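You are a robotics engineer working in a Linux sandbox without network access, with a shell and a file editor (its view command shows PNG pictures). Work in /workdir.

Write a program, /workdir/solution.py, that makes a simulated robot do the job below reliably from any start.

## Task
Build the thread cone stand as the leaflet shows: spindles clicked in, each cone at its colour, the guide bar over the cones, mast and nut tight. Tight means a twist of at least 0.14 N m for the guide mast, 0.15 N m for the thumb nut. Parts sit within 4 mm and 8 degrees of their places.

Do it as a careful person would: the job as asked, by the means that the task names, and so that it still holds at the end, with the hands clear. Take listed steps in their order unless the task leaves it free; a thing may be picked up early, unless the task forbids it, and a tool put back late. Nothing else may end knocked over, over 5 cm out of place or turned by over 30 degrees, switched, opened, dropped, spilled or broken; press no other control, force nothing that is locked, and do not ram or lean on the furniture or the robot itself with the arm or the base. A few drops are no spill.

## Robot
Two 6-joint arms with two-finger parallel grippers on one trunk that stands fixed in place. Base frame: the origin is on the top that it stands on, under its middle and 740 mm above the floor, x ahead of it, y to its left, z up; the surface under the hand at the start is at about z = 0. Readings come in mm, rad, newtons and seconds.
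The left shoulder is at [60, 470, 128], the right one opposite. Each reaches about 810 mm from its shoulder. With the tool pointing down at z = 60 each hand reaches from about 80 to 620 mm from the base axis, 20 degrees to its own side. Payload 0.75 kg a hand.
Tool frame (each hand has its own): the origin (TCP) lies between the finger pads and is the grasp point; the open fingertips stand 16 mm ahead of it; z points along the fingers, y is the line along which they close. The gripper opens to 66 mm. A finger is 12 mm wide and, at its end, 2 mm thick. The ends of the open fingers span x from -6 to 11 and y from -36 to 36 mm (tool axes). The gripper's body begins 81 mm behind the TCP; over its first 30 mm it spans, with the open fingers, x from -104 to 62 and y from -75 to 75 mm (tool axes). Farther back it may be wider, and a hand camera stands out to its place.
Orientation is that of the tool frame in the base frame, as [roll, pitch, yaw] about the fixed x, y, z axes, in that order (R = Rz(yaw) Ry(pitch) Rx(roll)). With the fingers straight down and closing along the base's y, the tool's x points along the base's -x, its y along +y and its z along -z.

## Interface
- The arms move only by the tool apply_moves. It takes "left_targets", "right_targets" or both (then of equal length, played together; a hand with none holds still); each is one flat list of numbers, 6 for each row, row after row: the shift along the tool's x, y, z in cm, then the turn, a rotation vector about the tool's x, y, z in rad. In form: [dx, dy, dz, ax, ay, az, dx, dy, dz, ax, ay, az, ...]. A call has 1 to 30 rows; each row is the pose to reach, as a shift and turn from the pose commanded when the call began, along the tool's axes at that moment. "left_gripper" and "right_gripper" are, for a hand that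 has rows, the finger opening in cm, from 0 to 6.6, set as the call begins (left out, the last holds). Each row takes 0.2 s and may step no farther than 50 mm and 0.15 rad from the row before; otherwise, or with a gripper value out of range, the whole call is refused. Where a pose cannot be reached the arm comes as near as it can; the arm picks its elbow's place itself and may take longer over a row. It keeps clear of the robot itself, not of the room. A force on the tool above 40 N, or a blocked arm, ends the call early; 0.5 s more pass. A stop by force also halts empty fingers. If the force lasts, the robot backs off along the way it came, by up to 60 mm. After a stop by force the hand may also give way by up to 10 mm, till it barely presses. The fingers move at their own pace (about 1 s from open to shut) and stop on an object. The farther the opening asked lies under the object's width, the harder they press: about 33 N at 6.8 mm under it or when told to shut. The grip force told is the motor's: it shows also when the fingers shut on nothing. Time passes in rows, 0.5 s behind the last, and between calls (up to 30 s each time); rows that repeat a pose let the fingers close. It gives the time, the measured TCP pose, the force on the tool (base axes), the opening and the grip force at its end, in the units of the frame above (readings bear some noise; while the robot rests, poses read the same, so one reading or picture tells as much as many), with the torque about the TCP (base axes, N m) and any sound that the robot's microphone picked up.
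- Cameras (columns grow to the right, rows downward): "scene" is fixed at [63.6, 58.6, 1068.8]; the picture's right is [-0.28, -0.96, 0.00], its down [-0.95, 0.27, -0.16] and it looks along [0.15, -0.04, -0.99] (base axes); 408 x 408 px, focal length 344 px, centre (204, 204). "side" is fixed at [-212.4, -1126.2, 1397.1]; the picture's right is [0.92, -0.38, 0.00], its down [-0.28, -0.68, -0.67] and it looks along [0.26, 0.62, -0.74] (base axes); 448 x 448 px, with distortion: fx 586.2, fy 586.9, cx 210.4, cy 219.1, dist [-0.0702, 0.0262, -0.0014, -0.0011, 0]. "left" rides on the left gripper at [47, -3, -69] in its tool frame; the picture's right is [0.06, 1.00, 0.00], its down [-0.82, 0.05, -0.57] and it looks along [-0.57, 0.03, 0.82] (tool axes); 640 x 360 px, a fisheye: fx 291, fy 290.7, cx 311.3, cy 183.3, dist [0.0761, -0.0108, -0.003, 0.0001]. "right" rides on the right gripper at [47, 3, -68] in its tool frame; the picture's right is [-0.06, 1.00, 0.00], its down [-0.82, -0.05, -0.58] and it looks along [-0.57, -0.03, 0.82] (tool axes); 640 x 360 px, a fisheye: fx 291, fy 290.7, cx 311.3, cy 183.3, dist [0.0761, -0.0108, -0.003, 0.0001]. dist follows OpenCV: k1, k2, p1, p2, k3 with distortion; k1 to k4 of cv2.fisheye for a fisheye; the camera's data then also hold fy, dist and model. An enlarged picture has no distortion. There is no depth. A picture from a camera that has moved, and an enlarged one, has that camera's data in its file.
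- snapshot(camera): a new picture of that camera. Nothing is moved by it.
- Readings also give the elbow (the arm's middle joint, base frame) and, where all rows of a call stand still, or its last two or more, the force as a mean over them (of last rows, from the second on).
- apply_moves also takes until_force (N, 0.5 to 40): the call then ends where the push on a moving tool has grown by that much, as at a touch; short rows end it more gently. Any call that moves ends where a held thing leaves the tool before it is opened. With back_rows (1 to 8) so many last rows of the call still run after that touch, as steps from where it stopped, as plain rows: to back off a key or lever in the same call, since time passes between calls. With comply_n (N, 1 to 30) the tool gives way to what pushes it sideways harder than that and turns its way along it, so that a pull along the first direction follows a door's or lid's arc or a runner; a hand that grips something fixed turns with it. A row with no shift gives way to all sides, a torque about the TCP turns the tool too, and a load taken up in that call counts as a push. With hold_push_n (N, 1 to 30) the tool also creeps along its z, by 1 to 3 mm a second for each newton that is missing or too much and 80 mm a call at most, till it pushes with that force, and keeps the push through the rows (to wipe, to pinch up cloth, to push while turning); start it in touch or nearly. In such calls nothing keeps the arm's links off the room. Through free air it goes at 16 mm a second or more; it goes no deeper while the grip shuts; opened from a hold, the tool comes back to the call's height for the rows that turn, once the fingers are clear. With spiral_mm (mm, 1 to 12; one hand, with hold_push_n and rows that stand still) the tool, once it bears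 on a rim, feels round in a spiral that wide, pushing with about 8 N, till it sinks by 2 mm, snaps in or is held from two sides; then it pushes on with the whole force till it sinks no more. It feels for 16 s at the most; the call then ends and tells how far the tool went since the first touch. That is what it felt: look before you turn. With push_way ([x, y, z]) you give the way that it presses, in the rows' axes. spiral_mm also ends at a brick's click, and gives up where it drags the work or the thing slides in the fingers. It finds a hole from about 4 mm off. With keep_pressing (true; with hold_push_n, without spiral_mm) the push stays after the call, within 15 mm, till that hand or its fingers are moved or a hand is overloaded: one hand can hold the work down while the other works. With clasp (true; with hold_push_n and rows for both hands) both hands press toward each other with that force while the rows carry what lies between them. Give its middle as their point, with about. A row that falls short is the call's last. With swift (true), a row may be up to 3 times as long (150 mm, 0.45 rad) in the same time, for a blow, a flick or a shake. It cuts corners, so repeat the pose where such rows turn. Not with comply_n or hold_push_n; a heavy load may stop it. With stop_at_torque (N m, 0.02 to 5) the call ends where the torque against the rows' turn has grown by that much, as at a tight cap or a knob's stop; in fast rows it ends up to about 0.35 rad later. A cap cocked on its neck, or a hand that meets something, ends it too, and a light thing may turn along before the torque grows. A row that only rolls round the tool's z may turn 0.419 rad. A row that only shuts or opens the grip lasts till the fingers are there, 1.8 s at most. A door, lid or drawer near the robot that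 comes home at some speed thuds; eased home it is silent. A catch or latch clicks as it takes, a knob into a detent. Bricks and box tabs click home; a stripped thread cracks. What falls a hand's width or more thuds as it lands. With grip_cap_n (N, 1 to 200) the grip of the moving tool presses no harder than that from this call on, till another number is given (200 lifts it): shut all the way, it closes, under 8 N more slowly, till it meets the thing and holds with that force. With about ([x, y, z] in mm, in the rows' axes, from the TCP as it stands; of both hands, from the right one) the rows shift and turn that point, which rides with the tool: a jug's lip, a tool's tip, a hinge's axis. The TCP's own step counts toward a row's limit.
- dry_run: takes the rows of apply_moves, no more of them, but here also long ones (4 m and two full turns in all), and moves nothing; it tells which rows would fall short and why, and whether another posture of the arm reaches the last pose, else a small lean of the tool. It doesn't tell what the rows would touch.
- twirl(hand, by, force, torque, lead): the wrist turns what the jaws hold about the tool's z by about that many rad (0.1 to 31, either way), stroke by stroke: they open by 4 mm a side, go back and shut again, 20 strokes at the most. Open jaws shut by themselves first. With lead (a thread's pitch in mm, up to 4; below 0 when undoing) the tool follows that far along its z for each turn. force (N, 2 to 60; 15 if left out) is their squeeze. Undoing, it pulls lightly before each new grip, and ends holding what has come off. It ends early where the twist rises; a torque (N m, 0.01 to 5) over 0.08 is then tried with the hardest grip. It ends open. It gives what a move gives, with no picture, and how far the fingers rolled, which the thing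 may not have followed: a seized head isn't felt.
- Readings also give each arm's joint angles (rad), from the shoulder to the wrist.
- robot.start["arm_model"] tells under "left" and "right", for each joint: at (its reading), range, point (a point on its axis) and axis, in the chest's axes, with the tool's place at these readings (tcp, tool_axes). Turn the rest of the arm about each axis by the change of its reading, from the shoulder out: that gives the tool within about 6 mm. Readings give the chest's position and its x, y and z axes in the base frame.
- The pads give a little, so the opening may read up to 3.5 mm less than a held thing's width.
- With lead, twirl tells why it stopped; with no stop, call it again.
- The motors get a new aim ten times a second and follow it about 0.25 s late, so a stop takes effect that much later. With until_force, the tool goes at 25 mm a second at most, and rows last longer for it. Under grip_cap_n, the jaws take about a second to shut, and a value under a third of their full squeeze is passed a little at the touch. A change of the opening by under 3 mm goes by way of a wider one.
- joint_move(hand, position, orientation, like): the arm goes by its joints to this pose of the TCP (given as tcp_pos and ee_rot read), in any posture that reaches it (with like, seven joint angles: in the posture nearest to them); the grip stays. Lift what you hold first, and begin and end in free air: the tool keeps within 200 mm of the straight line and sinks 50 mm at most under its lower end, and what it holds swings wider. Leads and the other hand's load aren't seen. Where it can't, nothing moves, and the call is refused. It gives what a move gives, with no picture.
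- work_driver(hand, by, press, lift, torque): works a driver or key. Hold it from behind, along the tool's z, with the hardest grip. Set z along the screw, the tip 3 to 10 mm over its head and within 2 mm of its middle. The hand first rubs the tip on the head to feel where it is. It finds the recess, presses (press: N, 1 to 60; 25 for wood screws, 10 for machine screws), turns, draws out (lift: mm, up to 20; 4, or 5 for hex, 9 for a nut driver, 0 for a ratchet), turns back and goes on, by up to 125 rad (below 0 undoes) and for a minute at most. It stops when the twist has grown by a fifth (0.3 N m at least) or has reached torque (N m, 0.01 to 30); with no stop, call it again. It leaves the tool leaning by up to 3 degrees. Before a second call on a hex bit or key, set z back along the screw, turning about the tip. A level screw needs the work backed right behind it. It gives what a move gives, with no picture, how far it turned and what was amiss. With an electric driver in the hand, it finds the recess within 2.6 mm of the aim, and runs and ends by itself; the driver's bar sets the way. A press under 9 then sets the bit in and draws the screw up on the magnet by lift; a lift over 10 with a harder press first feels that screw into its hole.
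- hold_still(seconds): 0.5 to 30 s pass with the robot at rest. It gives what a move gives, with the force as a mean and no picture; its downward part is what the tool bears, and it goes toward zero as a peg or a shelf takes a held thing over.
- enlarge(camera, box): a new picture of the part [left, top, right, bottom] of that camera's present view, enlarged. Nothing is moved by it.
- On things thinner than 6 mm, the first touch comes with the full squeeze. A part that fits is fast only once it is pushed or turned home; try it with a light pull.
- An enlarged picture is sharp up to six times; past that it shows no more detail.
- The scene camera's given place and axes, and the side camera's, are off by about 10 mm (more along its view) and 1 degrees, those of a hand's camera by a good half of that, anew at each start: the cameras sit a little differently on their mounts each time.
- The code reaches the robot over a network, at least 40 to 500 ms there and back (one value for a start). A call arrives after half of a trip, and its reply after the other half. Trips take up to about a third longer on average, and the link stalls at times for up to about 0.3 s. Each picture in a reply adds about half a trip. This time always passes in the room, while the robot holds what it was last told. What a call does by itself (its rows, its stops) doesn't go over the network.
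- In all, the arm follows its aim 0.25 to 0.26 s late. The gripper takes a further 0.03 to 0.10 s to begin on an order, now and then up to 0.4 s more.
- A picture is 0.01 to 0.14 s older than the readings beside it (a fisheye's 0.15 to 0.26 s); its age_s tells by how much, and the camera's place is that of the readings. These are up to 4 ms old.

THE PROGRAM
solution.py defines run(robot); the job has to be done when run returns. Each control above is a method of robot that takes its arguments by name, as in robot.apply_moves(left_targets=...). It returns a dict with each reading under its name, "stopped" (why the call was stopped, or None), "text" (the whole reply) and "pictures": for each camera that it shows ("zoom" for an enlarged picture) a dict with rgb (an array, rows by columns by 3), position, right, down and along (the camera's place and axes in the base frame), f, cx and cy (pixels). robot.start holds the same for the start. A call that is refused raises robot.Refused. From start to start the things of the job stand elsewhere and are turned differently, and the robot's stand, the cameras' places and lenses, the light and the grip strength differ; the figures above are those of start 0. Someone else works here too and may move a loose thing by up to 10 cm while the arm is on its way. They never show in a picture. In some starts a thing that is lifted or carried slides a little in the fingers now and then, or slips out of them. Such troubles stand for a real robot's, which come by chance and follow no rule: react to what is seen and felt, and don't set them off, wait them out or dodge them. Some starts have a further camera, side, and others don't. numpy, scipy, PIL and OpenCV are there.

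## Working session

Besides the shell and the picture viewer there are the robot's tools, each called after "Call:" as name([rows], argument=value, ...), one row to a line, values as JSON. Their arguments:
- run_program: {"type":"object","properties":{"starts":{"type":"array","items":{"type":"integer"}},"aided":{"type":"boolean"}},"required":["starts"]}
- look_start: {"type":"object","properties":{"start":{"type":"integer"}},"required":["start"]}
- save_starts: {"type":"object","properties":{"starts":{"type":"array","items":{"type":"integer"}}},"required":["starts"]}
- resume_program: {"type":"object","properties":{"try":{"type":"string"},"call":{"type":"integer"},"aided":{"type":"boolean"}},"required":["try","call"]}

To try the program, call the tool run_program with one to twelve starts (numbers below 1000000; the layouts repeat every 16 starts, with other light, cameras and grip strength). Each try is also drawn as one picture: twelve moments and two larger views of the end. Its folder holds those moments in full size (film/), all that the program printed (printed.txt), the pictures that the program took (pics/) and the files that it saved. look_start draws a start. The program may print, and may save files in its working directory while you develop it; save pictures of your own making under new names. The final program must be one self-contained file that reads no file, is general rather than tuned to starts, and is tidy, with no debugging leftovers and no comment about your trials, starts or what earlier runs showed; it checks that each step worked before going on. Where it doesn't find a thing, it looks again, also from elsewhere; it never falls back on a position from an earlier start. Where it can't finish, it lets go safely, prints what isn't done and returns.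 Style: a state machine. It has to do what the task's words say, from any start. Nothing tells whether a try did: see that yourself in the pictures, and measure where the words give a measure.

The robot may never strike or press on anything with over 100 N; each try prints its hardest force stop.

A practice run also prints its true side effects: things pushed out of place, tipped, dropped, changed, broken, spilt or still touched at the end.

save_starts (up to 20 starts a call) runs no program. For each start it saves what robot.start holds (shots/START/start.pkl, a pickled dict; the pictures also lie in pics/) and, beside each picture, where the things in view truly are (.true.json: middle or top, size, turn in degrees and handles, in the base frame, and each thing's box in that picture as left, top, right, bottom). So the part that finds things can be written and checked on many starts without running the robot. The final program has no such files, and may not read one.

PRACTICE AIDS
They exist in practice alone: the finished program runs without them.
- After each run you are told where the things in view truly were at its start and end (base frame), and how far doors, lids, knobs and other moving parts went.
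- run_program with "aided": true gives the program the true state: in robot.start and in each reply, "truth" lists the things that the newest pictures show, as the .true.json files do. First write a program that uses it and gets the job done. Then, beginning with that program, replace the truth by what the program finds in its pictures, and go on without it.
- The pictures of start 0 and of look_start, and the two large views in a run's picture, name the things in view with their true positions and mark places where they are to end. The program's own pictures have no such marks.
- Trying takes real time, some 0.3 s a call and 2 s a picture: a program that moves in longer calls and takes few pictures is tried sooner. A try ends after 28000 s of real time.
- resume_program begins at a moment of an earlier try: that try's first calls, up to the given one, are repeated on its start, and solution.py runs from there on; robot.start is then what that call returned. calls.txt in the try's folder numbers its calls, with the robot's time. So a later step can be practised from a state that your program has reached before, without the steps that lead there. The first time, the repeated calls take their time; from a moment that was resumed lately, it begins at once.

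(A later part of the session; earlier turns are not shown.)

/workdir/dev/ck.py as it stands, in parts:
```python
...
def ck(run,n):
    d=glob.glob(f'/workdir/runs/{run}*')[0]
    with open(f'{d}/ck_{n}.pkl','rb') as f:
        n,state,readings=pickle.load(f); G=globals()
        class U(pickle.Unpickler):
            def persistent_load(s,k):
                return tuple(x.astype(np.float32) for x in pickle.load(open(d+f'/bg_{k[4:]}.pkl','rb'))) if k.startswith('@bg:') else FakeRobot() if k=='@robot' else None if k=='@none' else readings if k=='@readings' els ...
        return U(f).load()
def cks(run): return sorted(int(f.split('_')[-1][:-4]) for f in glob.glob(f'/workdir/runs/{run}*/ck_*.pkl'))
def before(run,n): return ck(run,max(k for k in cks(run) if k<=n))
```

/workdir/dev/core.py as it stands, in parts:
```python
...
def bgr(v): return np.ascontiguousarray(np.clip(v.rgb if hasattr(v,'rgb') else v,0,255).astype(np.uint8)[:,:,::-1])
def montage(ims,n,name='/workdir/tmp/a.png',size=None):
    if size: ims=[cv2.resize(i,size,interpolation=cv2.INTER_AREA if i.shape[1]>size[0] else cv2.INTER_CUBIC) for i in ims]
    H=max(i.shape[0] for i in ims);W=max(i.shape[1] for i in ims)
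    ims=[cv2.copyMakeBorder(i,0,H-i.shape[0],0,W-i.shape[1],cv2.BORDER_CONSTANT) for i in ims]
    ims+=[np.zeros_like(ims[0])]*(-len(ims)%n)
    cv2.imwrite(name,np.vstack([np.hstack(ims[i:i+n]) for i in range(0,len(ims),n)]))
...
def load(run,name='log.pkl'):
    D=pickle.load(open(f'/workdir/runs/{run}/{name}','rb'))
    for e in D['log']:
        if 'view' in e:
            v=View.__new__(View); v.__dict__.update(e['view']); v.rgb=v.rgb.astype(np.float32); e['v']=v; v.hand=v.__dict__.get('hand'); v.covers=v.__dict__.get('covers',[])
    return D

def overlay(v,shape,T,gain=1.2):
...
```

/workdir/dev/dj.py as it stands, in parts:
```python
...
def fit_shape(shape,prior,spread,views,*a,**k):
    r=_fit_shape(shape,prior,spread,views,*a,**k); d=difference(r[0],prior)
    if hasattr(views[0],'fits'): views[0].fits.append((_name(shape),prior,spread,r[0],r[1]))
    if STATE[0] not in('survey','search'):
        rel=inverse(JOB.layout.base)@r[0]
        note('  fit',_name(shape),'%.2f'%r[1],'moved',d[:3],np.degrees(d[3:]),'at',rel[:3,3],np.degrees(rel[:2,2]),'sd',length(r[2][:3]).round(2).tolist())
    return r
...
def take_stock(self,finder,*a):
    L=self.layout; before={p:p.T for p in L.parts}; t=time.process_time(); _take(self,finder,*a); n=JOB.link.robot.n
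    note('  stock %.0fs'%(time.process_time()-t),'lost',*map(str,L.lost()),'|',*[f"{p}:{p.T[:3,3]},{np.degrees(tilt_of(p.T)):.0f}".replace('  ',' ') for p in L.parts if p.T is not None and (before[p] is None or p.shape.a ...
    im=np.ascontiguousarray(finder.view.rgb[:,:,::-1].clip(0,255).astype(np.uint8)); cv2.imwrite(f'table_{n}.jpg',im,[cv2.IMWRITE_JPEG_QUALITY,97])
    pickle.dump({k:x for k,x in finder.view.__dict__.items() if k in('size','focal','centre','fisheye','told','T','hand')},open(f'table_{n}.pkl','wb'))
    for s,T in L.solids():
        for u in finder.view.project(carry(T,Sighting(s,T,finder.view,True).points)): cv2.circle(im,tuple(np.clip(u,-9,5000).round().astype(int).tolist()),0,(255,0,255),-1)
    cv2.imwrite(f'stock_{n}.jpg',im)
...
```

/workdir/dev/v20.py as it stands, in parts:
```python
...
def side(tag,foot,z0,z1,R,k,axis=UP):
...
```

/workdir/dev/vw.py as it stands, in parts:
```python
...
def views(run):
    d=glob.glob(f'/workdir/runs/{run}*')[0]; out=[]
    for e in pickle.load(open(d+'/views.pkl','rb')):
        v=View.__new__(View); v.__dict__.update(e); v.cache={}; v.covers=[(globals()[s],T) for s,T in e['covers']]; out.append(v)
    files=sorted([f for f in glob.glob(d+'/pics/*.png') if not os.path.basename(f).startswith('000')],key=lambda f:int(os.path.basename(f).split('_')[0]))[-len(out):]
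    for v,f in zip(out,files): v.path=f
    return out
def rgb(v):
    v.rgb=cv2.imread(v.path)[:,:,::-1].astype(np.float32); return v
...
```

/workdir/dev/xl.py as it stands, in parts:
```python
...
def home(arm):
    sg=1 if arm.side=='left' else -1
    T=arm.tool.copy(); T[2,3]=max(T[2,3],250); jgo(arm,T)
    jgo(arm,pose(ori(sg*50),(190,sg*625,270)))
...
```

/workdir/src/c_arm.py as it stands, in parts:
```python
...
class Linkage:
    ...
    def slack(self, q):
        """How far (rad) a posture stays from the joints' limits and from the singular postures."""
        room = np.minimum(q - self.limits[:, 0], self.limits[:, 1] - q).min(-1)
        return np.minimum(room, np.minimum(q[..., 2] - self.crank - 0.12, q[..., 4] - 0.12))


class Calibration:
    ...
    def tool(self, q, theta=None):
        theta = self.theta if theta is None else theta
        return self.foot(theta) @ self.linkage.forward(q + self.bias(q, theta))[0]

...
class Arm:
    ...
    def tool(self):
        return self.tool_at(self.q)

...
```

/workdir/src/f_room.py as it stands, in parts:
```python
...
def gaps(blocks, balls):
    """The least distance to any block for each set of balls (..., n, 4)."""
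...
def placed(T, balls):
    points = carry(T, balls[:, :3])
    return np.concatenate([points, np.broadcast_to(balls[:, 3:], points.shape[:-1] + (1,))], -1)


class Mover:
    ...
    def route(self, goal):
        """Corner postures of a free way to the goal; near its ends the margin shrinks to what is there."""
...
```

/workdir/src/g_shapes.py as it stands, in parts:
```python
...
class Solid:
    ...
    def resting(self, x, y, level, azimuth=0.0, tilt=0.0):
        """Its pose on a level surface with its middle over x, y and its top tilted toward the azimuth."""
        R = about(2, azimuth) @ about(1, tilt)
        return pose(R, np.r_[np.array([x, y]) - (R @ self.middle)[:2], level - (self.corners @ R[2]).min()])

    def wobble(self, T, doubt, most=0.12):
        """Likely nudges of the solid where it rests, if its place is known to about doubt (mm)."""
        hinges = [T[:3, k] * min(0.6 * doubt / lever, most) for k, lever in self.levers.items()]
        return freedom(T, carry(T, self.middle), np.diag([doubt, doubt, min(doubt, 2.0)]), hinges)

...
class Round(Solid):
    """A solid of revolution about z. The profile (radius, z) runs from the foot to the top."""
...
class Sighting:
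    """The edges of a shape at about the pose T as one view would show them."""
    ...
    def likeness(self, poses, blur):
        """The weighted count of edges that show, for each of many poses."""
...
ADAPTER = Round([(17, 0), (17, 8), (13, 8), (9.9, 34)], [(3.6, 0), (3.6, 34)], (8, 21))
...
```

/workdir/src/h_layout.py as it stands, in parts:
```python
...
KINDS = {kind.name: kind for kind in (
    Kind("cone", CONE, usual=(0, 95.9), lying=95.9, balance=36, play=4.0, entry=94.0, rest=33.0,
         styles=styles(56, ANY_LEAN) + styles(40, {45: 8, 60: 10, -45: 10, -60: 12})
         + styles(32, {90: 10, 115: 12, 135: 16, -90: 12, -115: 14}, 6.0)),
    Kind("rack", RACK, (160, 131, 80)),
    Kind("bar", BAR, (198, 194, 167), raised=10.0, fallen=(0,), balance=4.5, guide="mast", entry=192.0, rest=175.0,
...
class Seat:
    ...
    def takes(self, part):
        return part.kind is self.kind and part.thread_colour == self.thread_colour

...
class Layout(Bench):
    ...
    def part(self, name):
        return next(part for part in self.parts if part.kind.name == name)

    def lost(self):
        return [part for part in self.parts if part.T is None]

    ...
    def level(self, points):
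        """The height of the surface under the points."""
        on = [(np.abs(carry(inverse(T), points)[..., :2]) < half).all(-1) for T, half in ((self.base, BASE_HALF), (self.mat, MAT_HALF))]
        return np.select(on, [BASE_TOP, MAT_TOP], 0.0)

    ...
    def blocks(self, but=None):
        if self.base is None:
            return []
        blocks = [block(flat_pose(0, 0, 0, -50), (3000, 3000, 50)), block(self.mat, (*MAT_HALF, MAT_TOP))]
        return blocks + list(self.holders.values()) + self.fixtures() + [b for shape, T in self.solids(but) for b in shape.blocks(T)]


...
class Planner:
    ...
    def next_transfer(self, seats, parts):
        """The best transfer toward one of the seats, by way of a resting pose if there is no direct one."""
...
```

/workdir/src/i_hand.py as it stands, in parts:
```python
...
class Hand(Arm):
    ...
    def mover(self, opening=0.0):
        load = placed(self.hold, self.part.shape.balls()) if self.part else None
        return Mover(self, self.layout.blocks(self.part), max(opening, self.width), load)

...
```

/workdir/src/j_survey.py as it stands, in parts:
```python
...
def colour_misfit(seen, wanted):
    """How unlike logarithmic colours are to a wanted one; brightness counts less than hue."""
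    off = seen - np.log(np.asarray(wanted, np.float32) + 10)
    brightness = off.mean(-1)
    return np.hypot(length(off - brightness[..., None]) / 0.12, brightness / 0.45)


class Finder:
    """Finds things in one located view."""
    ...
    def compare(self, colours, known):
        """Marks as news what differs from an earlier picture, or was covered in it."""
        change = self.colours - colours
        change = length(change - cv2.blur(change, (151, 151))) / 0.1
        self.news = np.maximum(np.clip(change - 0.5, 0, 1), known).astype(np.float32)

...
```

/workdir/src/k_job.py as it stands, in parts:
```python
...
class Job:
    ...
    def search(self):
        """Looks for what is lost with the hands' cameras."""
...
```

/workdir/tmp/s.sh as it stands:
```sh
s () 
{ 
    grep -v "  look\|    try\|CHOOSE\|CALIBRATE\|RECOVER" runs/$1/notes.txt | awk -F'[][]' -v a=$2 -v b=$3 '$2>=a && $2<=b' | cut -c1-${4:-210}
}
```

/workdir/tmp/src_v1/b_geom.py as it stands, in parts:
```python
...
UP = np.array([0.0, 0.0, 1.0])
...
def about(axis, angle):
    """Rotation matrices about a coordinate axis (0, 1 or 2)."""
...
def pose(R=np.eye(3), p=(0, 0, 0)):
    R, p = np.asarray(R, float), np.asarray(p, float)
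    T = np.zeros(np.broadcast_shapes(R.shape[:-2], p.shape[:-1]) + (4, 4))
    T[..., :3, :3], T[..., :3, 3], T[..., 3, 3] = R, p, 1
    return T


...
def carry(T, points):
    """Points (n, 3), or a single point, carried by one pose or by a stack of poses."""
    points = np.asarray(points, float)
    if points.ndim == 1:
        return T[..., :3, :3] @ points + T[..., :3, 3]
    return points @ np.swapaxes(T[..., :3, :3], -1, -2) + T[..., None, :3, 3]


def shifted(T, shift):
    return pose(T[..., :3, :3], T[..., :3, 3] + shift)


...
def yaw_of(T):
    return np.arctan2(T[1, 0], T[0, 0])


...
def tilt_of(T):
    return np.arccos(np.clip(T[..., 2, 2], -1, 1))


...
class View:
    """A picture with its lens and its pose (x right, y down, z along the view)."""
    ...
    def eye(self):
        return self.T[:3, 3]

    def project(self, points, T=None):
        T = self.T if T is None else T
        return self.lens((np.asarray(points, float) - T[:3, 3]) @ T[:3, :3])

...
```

```bash
cd /workdir && grep -h "DRY" runs/03*/notes.txt | cut -c1-175 | sort | uniq | head -20; cat dev/ck.py; cat dev/k9.py; sed -n 347,352p runs/032_start81/calls.txt | cut -c1-200; grep -n "DROPPED adapter" -B3 runs/032_start81/notes.txt | cut -c1-200;  grep -n "PICK" runs/032_start81/notes.txt | sed -n 7,9p
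```

```text
[347]   DRY right hand would fall short: row 30 (row 30: joint 6 at its end (1 is at the shoulder); short by 16.0 mm and 3.526 rad; another posture of the arm rea
[351]   DRY right hand would fall short: row 28 (row 28: joint 6 at its end (1 is at the shoulder); short by 15.0 mm and 3.526 rad; another posture of the arm rea
[353]   DRY right hand would fall short: row 28 (row 28: joint 6 at its end (1 is at the shoulder); short by 15.0 mm and 3.526 rad; another posture of the arm rea
[355]   DRY right hand would fall short: row 28 (row 28: joint 6 at its end (1 is at the shoulder); short by 16.0 mm and 3.543 rad; another posture of the arm rea
[584]   DRY right hand would fall short: row 2, 3, 4, 5 (row 2: the arm would meet the robot's body; short by 5.0 mm and 0.0 rad; another posture of the arm reach
from core import *
import os
class FakeRobot:
    Refused=Exception
def ck(run,n):
    d=glob.glob(f'/workdir/runs/{run}*')[0]
    with open(f'{d}/ck_{n}.pkl','rb') as f:
        n,state,readings=pickle.load(f); G=globals()
        class U(pickle.Unpickler):
            def persistent_load(s,k):
                return tuple(x.astype(np.float32) for x in pickle.load(open(d+f'/bg_{k[4:]}.pkl','rb'))) if k.startswith('@bg:') else FakeRobot() if k=='@robot' else None if k=='@none' else readings if k=='@readings' else Bench().pictures if k=='@pictures' else KINDS[k[6:]] if k.startswith('@kind:') else G[k]
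        return U(f).load()
def cks(run): return sorted(int(f.split('_')[-1][:-4]) for f in glob.glob(f'/workdir/runs/{run}*/ck_*.pkl'))
def before(run,n): return ck(run,max(k for k in cks(run) if k<=n))
from ck import *
import time
def fix(j):
    for h in j.hands: h.barred=[]; h.newest=(j.link.readings,h.home.copy())
    return j
def play(j,tag):
    L=j.layout; out=[]; t0=time.time()
    for it in range(8):
        todo=[s for s in L.seats if not s.done]; 
        if not todo or (it and todo[0].kind is not kind): break
        kind=todo[0].kind; seats=[s for s in todo if s.kind is kind]; parts=[p for p in L.parts if p.kind is kind and not p.seat and p.T is not None]
        try: t=j.planner.next_transfer(seats,parts)
        except Trouble as e: out.append(f'!!{e}'); break
        G=t.part.T@t.grip; own=t.hand.own_room(t.hand.posture(np.array([G,backed(G,45)])))
        out.append(f"{t.hand.side[0]} {t.part} @{t.part.T[:2,3].round()} t{np.degrees(tilt_of(t.part.T)):.0f} ({t.grasp.height},{np.degrees(t.grasp.lean):.0f}) own {own.min():.0f} -> {t.seat or (t.goal[:2,3].round(),round(np.degrees(tilt_of(t.goal))))}")
        if t.seat: t.seat.done=True; t.part.seat=t.seat; t.part.T=L.seat_pose(t.seat)
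        else: t.part.T=t.goal
    print(tag,'%.0fs'%(time.time()-t0),*out,sep='\n   ')
if __name__=='__main__':
    for run,n in(('027_start47',9999),('027_start45',422),('027_start45',9999),('027_start49',9999),('027_start55',400)):
        j=fix(before(run,n))
        for p in j.layout.parts: p.failures=0
        play(j,run)
    j=fix(before('027_start44',9999)); p=j.layout.lost()[0]; p.T=flat_pose(-52,301,0); play(j,'44')
347 700.8 s dry_run
348 702.5 s apply_moves
349 702.9 s dry_run
350 705.5 s apply_moves
351 706.0 s dry_run
352 707.7 s apply_moves
219-[335]   shut 23.6 29.3
220-[338]   fit ADAPTER 0.72 moved [-0.8 -0.3 -0.3] [-0.1  1.9 -0. ] at [-118.1  140.    41.3] [-25.5  -0.2] sd [0.07, 0.08, 0.11]
221-[338] PLACE t=688 real 667 
222:[340] DROPPED adapter [147.6 105.6  85.2]
215:[318] PICK t=649 real 638 right adapter -> adapter at -118 mm h=23 lean=30
265:[367] PICK t=721 real 724 left adapter -> adapter at +50 mm h=23 lean=-30
282:[402] PICK t=788 real 783 left adapter -> adapter at +118 mm h=23 lean=15
```

```bash
cd /workdir/dev && cat > k10.py <<'EOF'
from ck import *
np.set_printoptions(precision=2,suppress=True,linewidth=200)
print([k for k in cks('032_start81') if 340<k<370])
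for n in (345,350,354):
    j=before('032_start81',n); h=j.hands[1]; h.newest=(None,None); print(n,h.q,'cmd',h.command,h.command_known,len(h.barred), h.tool[:3,3])
    print(h.linkage.limits.T)
    for c in h.mover().route(h.home): print('   ',c,h.linkage.slack(c))
EOF
OMP_NUM_THREADS=1 timeout 300 python k10.py; cat core.py | head -20; grep -n "355\]" -A12 ../runs/032_start81/notes.txt | cut -c1-150 | tail -8
```

```text
[342, 345, 347, 350, 351, 352, 353, 354, 355, 367]
345 [ 1.46  0.56  0.98 -0.03  1.26 -1.32] cmd [ 1.46  0.54  0.95 -0.03  1.27 -1.32] False 0 [134.05  93.09 170.26]
[[-3.05 -1.82  0.03 -3.05 -1.83 -3.05]
 [ 3.05  1.22  3.11  3.05  2.2   3.05]]
    [ 1.46  0.56  0.98 -0.03  1.26 -1.32] 0.6597742757636011
    [ 1.46  0.78  0.45 -0.03  1.82 -1.34] 0.13
    [-0.86 -0.5   1.92  0.    1.74  0.  ] 0.45911000000000013
350 [ 1.46  0.52  0.89 -0.03  1.39 -1.32] cmd [ 1.46  0.47  0.88 -0.03  1.39 -1.32] True 1 [131.7   80.57 219.23]
[[-3.05 -1.82  0.03 -3.05 -1.83 -3.05]
 [ 3.05  1.22  3.11  3.05  2.2   3.05]]
    [ 1.46  0.52  0.89 -0.03  1.39 -1.32] 0.5697127825542805
    [-0.86 -0.5   1.92  0.    1.74  0.  ] 0.45911000000000013
354 [ 1.46  0.52  0.88 -0.03  1.39 -1.32] cmd [ 1.46  0.47  0.88 -0.03  1.39 -1.32] True 3 [131.96  80.81 222.32]
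[[-3.05 -1.82  0.03 -3.05 -1.83 -3.05]
 [ 3.05  1.22  3.11  3.05  2.2   3.05]]
    [ 1.46  0.52  0.88 -0.03  1.39 -1.32] 0.5640083713294922
    [-0.86 -0.5   1.92  0.    1.74  0.  ] 0.45911000000000013
import glob,pickle,sys
for _f in sorted(glob.glob('/workdir/src/*.py')): exec(compile(open(_f).read(),_f,'exec'))
np.set_printoptions(linewidth=200,precision=2,suppress=True)
def bgr(v): return np.ascontiguousarray(np.clip(v.rgb if hasattr(v,'rgb') else v,0,255).astype(np.uint8)[:,:,::-1])
def montage(ims,n,name='/workdir/tmp/a.png',size=None):
    if size: ims=[cv2.resize(i,size,interpolation=cv2.INTER_AREA if i.shape[1]>size[0] else cv2.INTER_CUBIC) for i in ims]
    H=max(i.shape[0] for i in ims);W=max(i.shape[1] for i in ims)
    ims=[cv2.copyMakeBorder(i,0,H-i.shape[0],0,W-i.shape[1],cv2.BORDER_CONSTANT) for i in ims]
    ims+=[np.zeros_like(ims[0])]*(-len(ims)%n)
    cv2.imwrite(name,np.vstack([np.hstack(ims[i:i+n]) for i in range(0,len(ims),n)]))
def dots(im,uv,col=(0,0,255),r=1):
    for u in np.reshape(uv,(-1,2)):
        if np.abs(u).max()<5000: cv2.circle(im,(int(round(u[0]*4)),int(round(u[1]*4))),r*4,col,-1,cv2.LINE_AA,2)
def load(run,name='log.pkl'):
    D=pickle.load(open(f'/workdir/runs/{run}/{name}','rb'))
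    for e in D['log']:
        if 'view' in e:
            v=View.__new__(View); v.__dict__.update(e['view']); v.rgb=v.rgb.astype(np.float32); e['v']=v; v.hand=v.__dict__.get('hand'); v.covers=v.__dict__.get('covers',[])
    return D

247-[367]     try black cone 0.60 [ 289.8 -267.3    7. ] 1
248-[367]     try rack 0.60 [206.9 243.4  10.2] 1
249-[367]     try bar 0.54 [395.9 -54.3  21.6] 0
250-[367]     try adapter 0.68 [144.  176.3   7.7] 21
251-[367]     try adapter 0.61 [324.2 147.4  10.2] 1
252-[367]     try adapter 0.61 [ 91.6 267.6   0.3] 0
253-[367]     try nut 0.69 [ 386.1 -218.5    9.2] 2
254-[367]     try adapter 0.31 [89.9 88.7  0.7] 3
```

```bash
cd /workdir/dev; N=4 S=320 python vw.py 032_start77 618z 628z 633z 'pick.*NUT' >/dev/null; cp ../tmp/a.png ../tmp/b.png; python - <<'EOF'
import cv2,numpy as np
a=cv2.imread('/workdir/tmp/b.png'); print(a.shape); cv2.imwrite('/workdir/tmp/b.png',cv2.convertScaleAbs(a[:320],alpha=1.8))
EOF
grep -h "fit NUT" ../runs/031*/notes.txt | awk '{print $4}' | sort | uniq -c | tr '\n' ' '
```

```text
(960, 1280, 3)
      1 0.55       2 0.56       3 0.57       4 0.58       3 0.59       9 0.60       5 0.61       6 0.62      15 0.63       8 0.64       4 0.65       8 0.66       4 0.67       4 0.68       5 0.69       3 0.70       8 0.71       3 0.72       1 0.73       6 0.74       3 0.76       3 0.78       1 0.80 
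```

View /workdir/tmp/b.png

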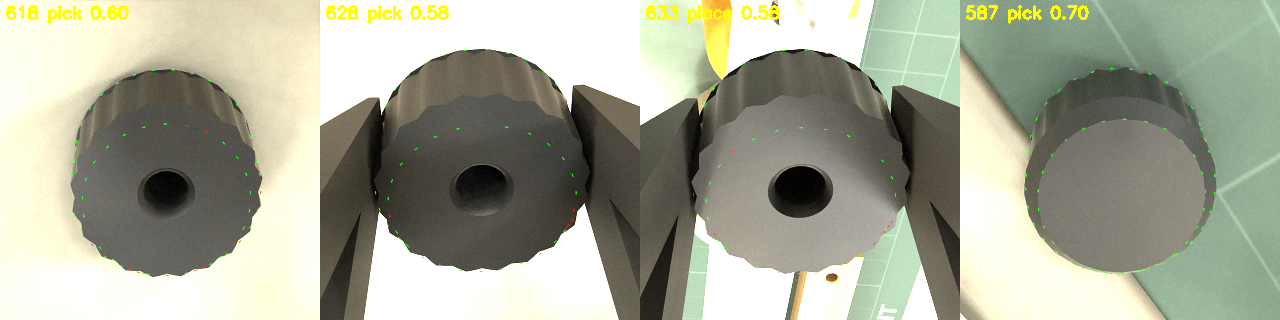

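```bash
cd /workdir; grep "DROPPED spindle" -A40 runs/032_start78/notes.txt | grep "stock\|try spindle" | head -8 | cut -c1-170; echo;  grep "DROPPED adapter" -A200 runs/032_start82/notes.txt | grep -v "  try\| look\|CHOOSE\|CALIB\|RECOVER\|SURVEY" | head -24 | cut -c1-190; ls runs/032_start78/stock* runs/032_start82/stock* | tr '\n' ' ' | sed 's/runs.032_start//g'
```

```text
[194]     try spindle 0.53 [251.3 227.4  13.6] 1
[194]     try spindle 0.51 [251.2 272.6  13.6] 1
[194]     try spindle 0.50 [250.9 317.2  13.5] 1
[194]     try spindle 0.33 [247.7 185.6  14.4] 2
[194]     try spindle 0.31 [251.7 227.1  13.7] 1
[194]     try spindle 0.42 [250.9 272.6  13.8] 1
[194]     try spindle 0.35 [ 363.7 -196.6   27.9] 90
[194]     try spindle 0.31 [ 358.4 -196.3   26.8] 89

[333] DROPPED adapter [133.9 -48.  145.8]
[334]   reply apply_moves thud 
[335]   shut 0.0 16.4
[335] TROUBLE let go on purpose
[354]   stock 2s lost adapter |
[361]   stock 2s lost adapter |
[361] SEARCH t=627 real 617 
[363]   stock 2s lost adapter |
[366]   stock 2s lost adapter |
[369]   stock 2s lost adapter |
[371]   stock 2s lost adapter |
[373]   stock 2s lost | adapter:[303.9 366.9 18.2],103
[373] PICK t=665 real 655 left adapter -> adapter at +50 mm h=23 lean=-30
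[376]   fit ADAPTER 0.84 moved [ 0.6  0.1 -0.7] [-0.2 -0.9  0. ] at [ 64.9 248.    8.9] [0.1 0. ] sd [0.04, 0.04, 0.16]
[381]   settle  gl68.7,245.2,37.4 st68.6,245.2,37.6 st68.6,245.1,37.8 st67.9,244.4,37.9 
[382]   shut 23.1 21.1
[384]   fit ADAPTER 0.88 moved [0.3 0.2 0.7] [-0.3  0.4 -0. ] at [ 64.9 247.   39.2] [0.  0.3] sd [0.08, 0.07, 0.16]
[384] PLACE t=684 real 669 
[388]   fit ADAPTER 0.85 moved [ 0.1 -0.  -0.2] [-0.1 -0.1  0. ] at [ -0.9  77.2 114.8] [-0.2 -0. ] sd [0.09, 0.06, 0.16]
[389]   fit SPINDLE 0.87 moved [0. 0. 0.] [-0.3 -0.2  0. ] at [ 0. 50. 13.] [-0.2  0.3] sd [0.0, 0.0, 0.0]
[395]   feed True gl-0.9,51.5,99.0 st-1.4,50.0,99.0 st0.2,50.2,99.2 si0.5,50.1,91.7(F2) si0.0,51.3,84.8(F-0) 
[400]   lower  si0.0,51.3,84.8(F-0) gl-0.3,51.4,65.5 gl-0.1,51.2,46.5 gl0.1,50.8,27.6 si0.3,50.8,25.0(F4) si0.3,50.4,24.9(F7) 
[400] LET_GO t=711 real 716 
[402] INSPECT t=714 real 718 
78/stock_14.jpg 78/stock_194.jpg 78/stock_199.jpg 78/stock_201.jpg 78/stock_295.jpg 78/stock_306.jpg 78/stock_317.jpg 78/stock_327.jpg 78/stock_337.jpg 78/stock_347.jpg 78/stock_357.jpg 78/stock_367.jpg 78/stock_377.jpg 78/stock_387.jpg 78/stock_397.jpg 78/stock_407.jpg 78/stock_417.jpg 78/stock_427.jpg 78/stock_437.jpg 82/stock_17.jpg 82/stock_245.jpg 82/stock_354.jpg 82/stock_361.jpg 82/stock_363.jpg 82/stock_366.jpg 82/stock_369.jpg 82/stock_371.jpg 82/stock_373.jpg 82/stock_484.jpg 82/stock_508.jpg 82/stock_531.jpg 82/stock_538.jpg 82/stock_540.jpg 82/stock_543.jpg 82/stock_546.jpg 82/stock_548.jpg 82/stock_550.jpg 82/stock_553.jpg 82/stock_556.jpg 82/stock_573.jpg 82/stock_586.jpg 82/stock_599.jpg 82/stock_612.jpg 82/stock_625.jpg 82/stock_638.jpg 82/stock_651.jpg 82/stock_664.jpg 82/stock_677.jpg 82/stock_690.jpg 82/stock_703.jpg 82/stock_716.jpg 
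```

```bash
cd /workdir; grep "stock\|TROUBLE" runs/032_start78/notes.txt | sed -n 2,7p | cut -c1-170; echo; grep "stock\|TROUBLE\|PICK\|SET_D" runs/032_start82/notes.txt | awk -F'[][]' '$2>460 && $2<590' | cut -c1-150; python - <<'EOF'
import cv2,numpy as np,pickle,sys
sys.path.insert(0,'/workdir/dev')
from core import *
def crop(run,n,p,half=110,kind='stock'):
    im=cv2.imread(f'/workdir/runs/{run}/{kind}_{n}.jpg'); v=View.__new__(View); v.__dict__.update(pickle.load(open(f'/workdir/runs/{run}/table_{n}.pkl','rb')))
    u=v.project(np.array([p],float))[0].astype(int); im=cv2.copyMakeBorder(im,half,half,half,half,0); return cv2.resize(im[u[1]:u[1]+2*half,u[0]:u[0]+2*half],(320,320),interpolation=cv2.INTER_CUBIC)
montage([crop('032_start78',194,(320,-170,25)),crop('032_start78',437,(320,-170,25)),crop('032_start82',354,(144,-127,10)),crop('032_start82',716,(144,-127,10))],4)
EOF
```

```text
[179] TROUBLE let go on purpose
[194]   stock 2s lost spindle |
[199]   stock 3s lost spindle |
[201]   stock 5s lost | spindle:[ 200.6 -272.1  3.4],88
[282] TROUBLE no hand can bring the spindle to its seat
[295]   stock 1s lost |

[462] PICK t=804 real 838 left adapter -> None h=16 lean=-135
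[467] TROUBLE something is in the way of the fingers
[484]   stock 3s lost |
[484] PICK t=837 real 886 left adapter -> None h=16 lean=-120
[491] TROUBLE the fingers did not close on the adapter
[508]   stock 3s lost | adapter:[271.9 -37.2 58.7],177
[508] PICK t=882 real 929 right adapter -> None h=16 lean=-120
[514] TROUBLE the adapter is not where it was
[531]   stock 3s lost adapter |
[538]   stock 4s lost adapter |
[540]   stock 4s lost adapter |
[543]   stock 3s lost adapter |
[546]   stock 3s lost adapter |
[548]   stock 3s lost adapter |
[550]   stock 4s lost adapter |
[553]   stock 4s lost adapter |
[556]   stock 5s lost | adapter:[ 161. -365.1  19. ],106
[556] TROUBLE no hand can bring the adapter to its seat
[573]   stock 1s lost |
[573] TROUBLE no hand can bring the adapter to its seat
[586]   stock 1s lost |
[586] TROUBLE no hand can bring the adapter to its seat
```

View /workdir/tmp/a.png

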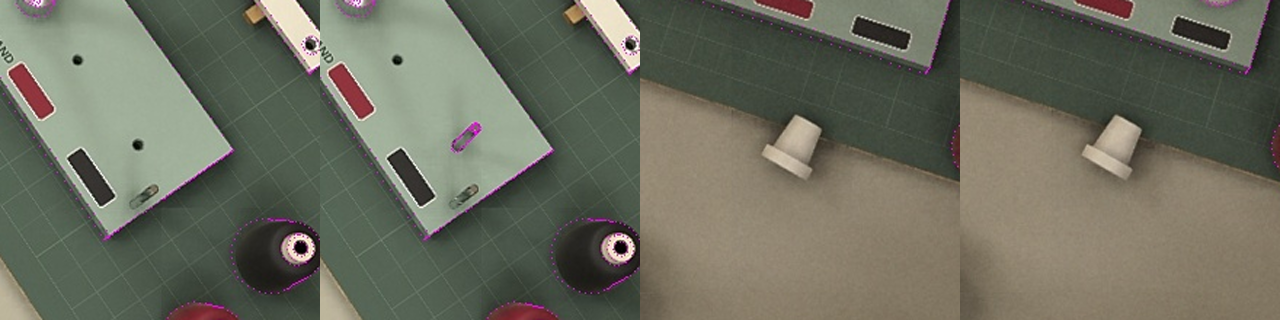

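```bash
cd /workdir; grep "try adapter\|try spindle" runs/032_start82/notes.txt | awk -F'[][]' '$2==373||$2==556||$2==508||$2==354' | sort -k4 -r | head -12 | cut -c1-100; grep "try spindle" runs/032_start78/notes.txt | awk -F'[][]' '$2==201' | sort -k4 -r | head -4;  . tmp/s.sh; s 032_start82 463 491 150 | grep "fit\|shut"; python - <<'EOF'
import cv2,numpy as np,pickle,sys
sys.path.insert(0,'/workdir/dev')
from vw import *
def crop(run,n,p,half=60,kind='stock'):
    im=cv2.imread(f'/workdir/runs/{run}/{kind}_{n}.jpg'); v=View.__new__(View); v.__dict__.update(pickle.load(open(f'/workdir/runs/{run}/table_{n}.pkl','rb')))
    u=v.project(np.array([p],float))[0].astype(int); im=cv2.copyMakeBorder(im,half,half,half,half,0); return cv2.resize(im[u[1]:u[1]+2*half,u[0]:u[0]+2*half],(320,320),interpolation=cv2.INTER_CUBIC)
ims=[crop('032_start78',201,(200,-272,3)),crop('032_start82',373,(303,366,18)),crop('032_start82',556,(161,-365,19))]
for v in views('032_start82'):
    if 463<=v.n<=467 and v.fits: rgb(v); ims.append(cv2.resize(overlay(v,ADAPTER,v.fits[-1][3]),(320,320)))
montage(ims[:4],4)
EOF
```

```text
[373]     try adapter 0.65 [469.1 263.    6.8] 22
[354]     try adapter 0.64 [468.4 262.5   7.5] 24
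[354]     try adapter 0.64 [412.8 304.5  10.8] 1
[373]     try adapter 0.61 [413.4 304.8  11.1] 1
[354]     try adapter 0.60 [343.3 213.1  10.3] 1
[508]     try adapter 0.50 [ 270.4 -150.5   59.7] 175
[508]     try adapter 0.48 [271.9 -37.2  58.7] 177
[373]     try adapter 0.47 [303.9 366.9  18.2] 103
[373]     try adapter 0.46 [321.3 366.9  18. ] 102
[556]     try adapter 0.46 [ 161.  -365.1   19. ] 106
[556]     try adapter 0.44 [ 161.5 -347.1   18.4] 107
[556]     try adapter 0.41 [ 151.8 -342.1   18. ] 104
[201]     try spindle 0.59 [251.4 272.4  13.4] 0
[201]     try spindle 0.52 [251.  227.2  13.2] 0
[201]     try spindle 0.50 [ 200.9 -274.6    2.9] 89
[201]     try spindle 0.50 [ 200.6 -272.1    3.4] 88
[467]   fit ADAPTER 0.43 moved [ 2.8 -2.7 -4.2] [15.8  0.1 -2. ] at [ 26.6 398.6  13.9] [-0.2 57.2] sd [0.19, 0.06, 0.84]
[488]   fit ADAPTER 0.44 moved [ 0.9 -0.1 -0.1] [ 2.6 -0.   0.1] at [ 28.3 398.4  13.9] [-0.2 57. ] sd [0.16, 0.07, 0.63]
[491]   shut 0.0 16.0
```

View /workdir/tmp/a.png

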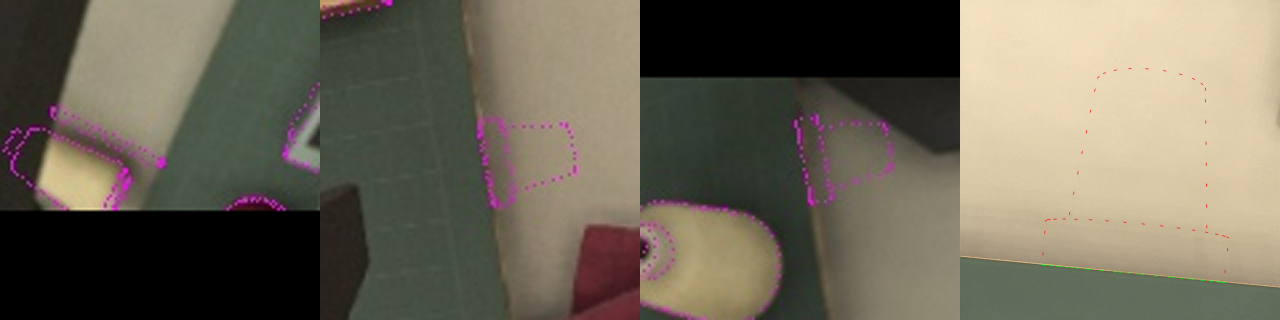

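```bash
cd /workdir/dev; cat > k11.py <<'EOF'
from ck import *
import time
def table(run,n):
    d=glob.glob(f'/workdir/runs/{run}*')[0]
    v=View.__new__(View); v.__dict__.update(pickle.load(open(f'{d}/table_{n}.pkl','rb'))); v.rgb=cv2.imread(f'{d}/table_{n}.jpg')[:,:,::-1].astype(np.float32); v.cache={}; v.covers=[]
    return v
def restock(run,n,camera='scene',verbose=True):
    j=before(run,n-1); v=table(run,n); L=j.layout; F=Finder(L,v)
    if camera: F.compare(*j.surveyor.backgrounds[camera])
    fit=Finder.fit; lost=L.lost(); tries=[]
    def ffit(part,T):
        r=fit(F,part,T)
        if part.T is None: tries.append((r[0],str(part),r[1][:3,3].round().tolist(),round(np.degrees(tilt_of(r[1])))))
        return r
    F.fit=ffit; t=time.time(); j.surveyor.take_stock(F,True)
    print(run,n,'%.1fs'%(time.time()-t),[(str(p),None if p.T is None else (carry(p.T,p.shape.middle).round().tolist(),round(np.degrees(tilt_of(p.T))))) for p in lost])
    if verbose:
        for t in sorted(tries,reverse=True)[:4]: print('     %.2f'%t[0],*t[1:])
    return j,F
if __name__=='__main__':
    j,F=restock('032_start82',354)
    u=F.view.project(np.array([[144,-127,18.]]))[0].astype(int); s=np.s_[u[1]-50:u[1]+50,u[0]-50:u[0]+50]
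    col=np.clip(2-colour_misfit(F.colours,KINDS['adapter'].colour),0,1)
    ims=[bgr(F.view.rgb[s])]+[bgr(np.dstack([x[s]*255]*3)) for x in (F.odd,F.news,col)]
    j,F=restock('032_start78',194)
    u=F.view.project(np.array([[294,-188,65.]]))[0].astype(int); s=np.s_[u[1]-50:u[1]+50,u[0]-50:u[0]+50]
    ims+=[bgr(F.view.rgb[s])]+[bgr(np.dstack([x[s]*255]*3)) for x in (F.odd,F.news)]
    montage(ims,7,size=(180,180))
EOF
OMP_NUM_THREADS=1 timeout 300 python k11.py
```

```text
032_start82 354 3.7s [('adapter', None)]
     0.38 adapter [271.0, -40.0, 59.0] 179
     0.36 adapter [135.0, -121.0, 16.0] 98
     0.36 adapter [134.0, -117.0, 18.0] 105
     0.32 adapter [160.0, -122.0, 9.0] 2
032_start78 194 2.4s [('spindle', None)]
     0.41 spindle [251.0, 273.0, 14.0] 1
     0.38 spindle [339.0, -189.0, 12.0] 91
     0.36 spindle [251.0, 227.0, 14.0] 1
     0.36 spindle [364.0, -196.0, 27.0] 90
```

View /workdir/tmp/a.png

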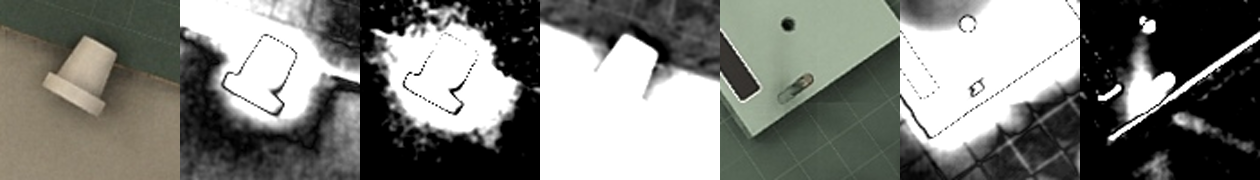

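```bash
cd /workdir/dev; cat > p2.py <<'EOF'
from ck import *
import time
# p2.py mode seed count : planner on moved / fallen parts
RUNS=['031_start%d'%n for n in (59,62,66,67,68,69,70,71,72,73)]+['030_start%d'%n for n in (60,61,63,65)]
def stage(run,kind):
    d=glob.glob(f'/workdir/runs/{run}*')[0]
    n=next(int(re.match(r'\[(\d+)',l)[1]) for l in open(d+'/notes.txt') if 'PICK' in l and re.search(kind+' ->',l))
    j=ck(run,n)
    for h in j.hands: h.barred=[]; h.newest=(j.link.readings,h.home.copy()); h.correction=np.eye(4)
    return j
def free(L,part,T):
    balls=placed(shifted(T,2*UP),part.shape.balls()); return gaps(L.blocks(part),balls)>0.5
def solve(j,part,steps=5):
    L=j.layout; out=[]
    for it in range(steps):
        seats=[s for s in L.seats if not s.done and s.takes(part)]
        try: t=j.planner.next_transfer(seats,[part])
        except Trouble as e: t=None
        if t is None:
            if hasattr(j.planner,'shove'):
                s=j.planner.shove(part)
                if s is not None:
                    part.T=shifted(part.T,s[2]); part.T[2,3]+=L.level(carry(part.T,part.shape.middle))-L.level(carry(part.T,part.shape.middle)-s[2]); out.append(f'shove {s[0].side[0]}{s[2][:2].round()}'); continue
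            return False,out
        out.append(f"{t.hand.side[0]}({t.grasp.height},{np.degrees(t.grasp.lean):.0f})"+('' if t.seat else f'>t{np.degrees(tilt_of(t.goal)):.0f}'))
        if t.seat: return True,out
        part.T=t.goal
    return False,out
def sample(mode,rng):
    run=rng.choice(RUNS); kind=rng.choice(['adapter','cone','cone','nut'] if mode=='moved' else ['adapter','cone','nut','spindle','mast','bar'] if mode=='fallen' else [mode])
    j=stage(run,kind); L=j.layout; part=rng.choice([p for p in L.parts if p.kind.name==kind and not p.seat and p.T is not None]); T0=part.T; m=carry(T0,part.shape.middle)
    for _ in range(200):
        a=rng.uniform(0,2*np.pi)
        if mode=='moved':
            p=m+rng.uniform(40,100)*np.array([np.cos(a),np.sin(a),0]); tilt=0 if tilt_of(T0)<1 else np.radians(part.kind.lying); az=np.arctan2(T0[1,2],T0[0,2])
        else:
            p=m+(L.base[:3,3]-m)*rng.uniform(0,1)+rng.uniform(0,160)*np.array([np.cos(a),np.sin(a),0]); az=rng.uniform(0,2*np.pi)
            tilt=np.radians(rng.choice({'adapter':[105.3,105.3,180],'cone':[95.9],'nut':[90,180,180,0],'spindle':[90],'mast':[90.3],'bar':[0]}[kind]))
        T=part.shape.resting(p[0],p[1],L.level(p),az,tilt)
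        if free(L,part,T): part.T=T; return run,j,part
    return sample(mode,rng)
if __name__=='__main__':
    for k in range(int(sys.argv[2]),int(sys.argv[3])):
        run,j,part=sample(sys.argv[1],np.random.default_rng(k)); T=part.T; t=time.time(); ok,out=solve(j,part); m=carry(T,part.shape.middle)
        print(k,'OK ' if ok else 'BAD',run[-2:],part.kind.name,m.round().tolist(),'rel',(m-j.layout.base[:3,3])[:2].round().tolist(),'t%.0f az%.0f'%(np.degrees(tilt_of(T)),np.degrees(np.arctan2(T[1,2],T[0,2]) if part.kind.name!='bar' else yaw_of(T))),'%.0fs'%(time.time()-t),*out,flush=True)
EOF
export OMP_NUM_THREADS=1; (timeout 560 python p2.py moved 0 300 > ../tmp/moved.txt 2>&1 &) ; timeout 560 python p2.py fallen 0 300 > ../tmp/fallen.txt 2>&1; cd ../tmp; for f in moved fallen; do echo $f; awk '{print $4,$2}' $f.txt | sort | uniq -c | tr '\n' ';'; echo; done; grep BAD moved.txt | head -12
```

```text
moved
     56 adapter OK;    156 cone OK;      3 nut BAD;     85 nut OK;
fallen
      2 adapter BAD;     18 adapter OK;     24 bar BAD;      8 bar OK;      1 cone BAD;     17 cone OK;      3 mast BAD;     27 mast OK;     12 nut BAD;      9 nut OK;     16 spindle BAD;     13 spindle OK;
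77 BAD 59 nut [311.0, -178.0, 33.0] rel [36.0, -98.0] t0 az0 0s
153 BAD 73 nut [344.0, -185.0, 33.0] rel [38.0, -99.0] t0 az0 0s
289 BAD 73 nut [341.0, -165.0, 33.0] rel [35.0, -79.0] t0 az0 0s
```

```bash
cd /workdir/tmp; grep BAD fallen.txt | sort -k4,4 -s | cut -d' ' -f1,4- | sed 's/\.0//g' | awk '{c[$2]++; if(c[$2]<=14) print}' | cut -c1-110; grep "OK" fallen.txt | grep "nut\|bar" | cut -d' ' -f1,4- | sed 's/\.0//g' | head -17 | cut -c1-110
```

```text
3 adapter [238, -69, 39] rel [-40, 31] t105 az156 2s
102 adapter [343, -116, 23] rel [78, -27] t105 az87 2s
4 bar [335, -105, 14] rel [65, -10] t0 az179 0s
9 bar [352, -196, 30] rel [34, -155] t0 az-42 0s
13 bar [417, -42, 14] rel [83, 5] t0 az180 0s
17 bar [310, -116, 30] rel [39, -21] t0 az1 0s
28 bar [352, 18, 30] rel [46, 104] t0 az-154 0s
31 bar [226, -68, 30] rel [-41, 18] t0 az176 0s
41 bar [349, -193, 30] rel [43, -108] t0 az-16 0s
46 bar [449, -3, 14] rel [183, 83] t0 az-173 0s
51 bar [396, -45, 14] rel [78, -3] t0 az173 0s
64 bar [358, -60, 14] rel [91, 26] t0 az-178 0s
66 bar [347, -106, 14] rel [81, -50] t0 az-7 0s
74 bar [317, -68, 30] rel [47, -26] t0 az-176 0s
93 bar [195, -47, 14] rel [-71, 9] t0 az-3 0s
98 bar [398, 98, 14] rel [76, 43] t0 az-5 0s
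2 cone [216, -402, 29] rel [-63, -303] t96 az-123 1s
14 mast [217, 121, 21] rel [-53, 162] t90 az-129 0s
57 mast [326, 85, 21] rel [51, 165] t90 az125 0s
76 mast [365, 83, 21] rel [98, 168] t90 az-17 0s
33 nut [400, -165, 17] rel [65, -118] t180 az-174 0s
35 nut [188, -14, 8] rel [-135, 31] t180 az35 0s
48 nut [401, -113, 17] rel [78, -69] t180 az-142 0s
49 nut [354, -148, 23] rel [79, -67] t90 az-101 0s
67 nut [453, -134, 17] rel [182, -39] t180 az-53 0s
68 nut [369, -228, 17] rel [104, -139] t180 az-9 30s r(6,135)>t90 r(6,90)>t90 r(6,90)>t90 r(6,90)>t90 r(6,90)>
73 nut [351, -66, 17] rel [73, 33] t180 az79 0s
78 nut [313, -146, 33] rel [42, -51] t180 az-118 0s
81 nut [306, 8, 33] rel [31, 88] t180 az160 1s
90 nut [375, -40, 17] rel [69, 46] t180 az-121 1s
129 nut [301, -184, 33] rel [34, -98] t0 az0 0s
143 nut [507, -154, 23] rel [172, -108] t90 az-105 0s
0 spindle [353, 237, 12] rel [75, 337] t90 az-31 2s
7 spindle [81, 58, 3] rel [-185, 113] t90 az-75 2s
45 spindle [333, 16, 28] rel [-2, 63] t90 az-118 1s
62 spindle [244, -11, 28] rel [-21, 79] t90 az-27 2s
63 spindle [246, 115, 12] rel [-19, 204] t90 az62 2s
69 spindle [307, -44, 28] rel [33, 36] t90 az-66 2s
86 spindle [187, 99, 12] rel [-79, 154] t90 az-74 2s
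87 spindle [175, 107, 3] rel [-143, 147] t90 az108 2s
92 spindle [306, 284, 12] rel [41, 373] t90 az15 2s
95 spindle [319, 87, 12] rel [54, 176] t90 az150 2s
121 spindle [330, 16, 28] rel [18, 63] t90 az-74 2s
128 spindle [258, 75, 12] rel [-48, 161] t90 az-149 2s
131 spindle [272, -136, 28] rel [7, -47] t90 az47 2s
135 spindle [293, -105, 28] rel [28, -16] t90 az66 2s
10 60 bar [159, -149, 14] rel [-111, -54] t0 az2 0s r(11.5,0)
18 63 nut [432, -194, 17] rel [97, -148] t180 az-11 14s r(6,135)>t90 r(6,90)>t90 r(11,-45)>t0 r(12,0)
19 72 nut [436, -188, 23] rel [117, -147] t90 az112 8s r(6,90)>t90 r(11,-45)>t0 r(12,0)
22 60 nut [451, -151, 23] rel [180, -56] t90 az165 14s r(6,90)>t90 r(6,90)>t90 r(11,-45)>t0 r(12,0)
26 63 nut [392, -268, 17] rel [57, -222] t180 az63 14s r(6,135)>t90 r(6,90)>t90 r(11,-45)>t0 r(12,0)
38 67 nut [388, -155, 23] rel [76, -108] t90 az174 8s r(6,120)>t90 r(11,-45)>t0 r(12,0)
61 69 nut [370, -215, 17] rel [51, -173] t0 az0 0s r(12,0)
70 73 nut [337, -297, 17] rel [31, -211] t180 az-93 8s r(6,135)>t90 r(11,-45)>t0 r(12,0)
72 65 bar [367, 78, 14] rel [101, 134] t0 az174 0s l(12.5,-25)
79 62 bar [418, -162, 14] rel [95, -118] t0 az11 0s r(12.5,12)
82 60 bar [356, -234, 14] rel [85, -139] t0 az8 0s r(12.5,-12)
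106 71 bar [164, -114, 14] rel [-103, -28] t0 az-170 0s r(11.5,0)
108 59 bar [167, -130, 14] rel [-108, -50] t0 az-175 0s r(11.5,0)
119 69 bar [485, 89, 14] rel [167, 131] t0 az-169 0s l(12.5,-25)
130 60 nut [441, -182, 17] rel [170, -87] t0 az0 0s r(12,0)
139 70 nut [375, -244, 17] rel [110, -155] t0 az0 0s r(12,0)
147 59 bar [181, 30, 14] rel [-93, 111] t0 az-177 0s l(12.5,25)
```

```bash
cd /workdir/dev; cat > k12.py <<'EOF'
from vw import *
NUT2=Round([(13.8, 0), (13.8, 13), (12, 16)],[(2.9,0),(4.0,0)])
NUT3=Round([(13.8, 0), (13.8, 13), (12, 16)],[(3.9,0)])
def over(T,s): return T@pose(about(0,np.pi),s.height*UP)
for run in ['032_start77','032_start76']+['031_start%d'%n for n in (59,62,66,67,68,69,70)]:
    vs=[v for v in views(run) if v.state=='pick' and v.fits and v.fits[-1][0]=='NUT']
    for v in vs[::2]:
        rgb(v); T=v.fits[-1][3]; out=[]
        for s in (NUT2,NUT3):
            for g in (T,over(T,s)):
                f,sc,_=fit_shape(s,g,s.wobble(g,2.0),[v]); S=Sighting(s,f,v); out.append('%.2f/%.2f'%(sc,S.likeness(f[None],.4)[0]/S.weights.sum()))
        print(run[-2:],v.n,*out)
EOF
OMP_NUM_THREADS=1 timeout 300 python k12.py
```

```text
77 587 0.70/0.93 0.66/0.68 0.70/0.93 0.73/0.78
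77 618 0.62/0.71 0.68/0.84 0.62/0.71 0.72/0.87
77 1088 0.54/0.64 0.59/0.82 0.54/0.64 0.60/0.82
77 1573 0.57/0.70 0.69/0.84 0.57/0.70 0.66/0.86
76 647 0.66/0.91 0.65/0.69 0.66/0.91 0.71/0.78
76 672 0.69/0.90 0.65/0.65 0.69/0.90 0.73/0.75
59 552 0.68/0.91 0.61/0.68 0.68/0.91 0.68/0.78
62 545 0.69/0.87 0.68/0.63 0.69/0.87 0.72/0.73
66 583 0.72/0.94 0.64/0.66 0.72/0.94 0.71/0.75
67 572 0.64/0.90 0.55/0.68 0.64/0.90 0.66/0.77
68 568 0.64/0.86 0.65/0.63 0.64/0.86 0.70/0.72
68 603 0.71/0.97 0.61/0.70 0.71/0.97 0.68/0.80
69 647 0.64/0.91 0.62/0.69 0.64/0.91 0.67/0.79
70 569 0.66/0.97 0.56/0.68 0.66/0.97 0.63/0.78
```

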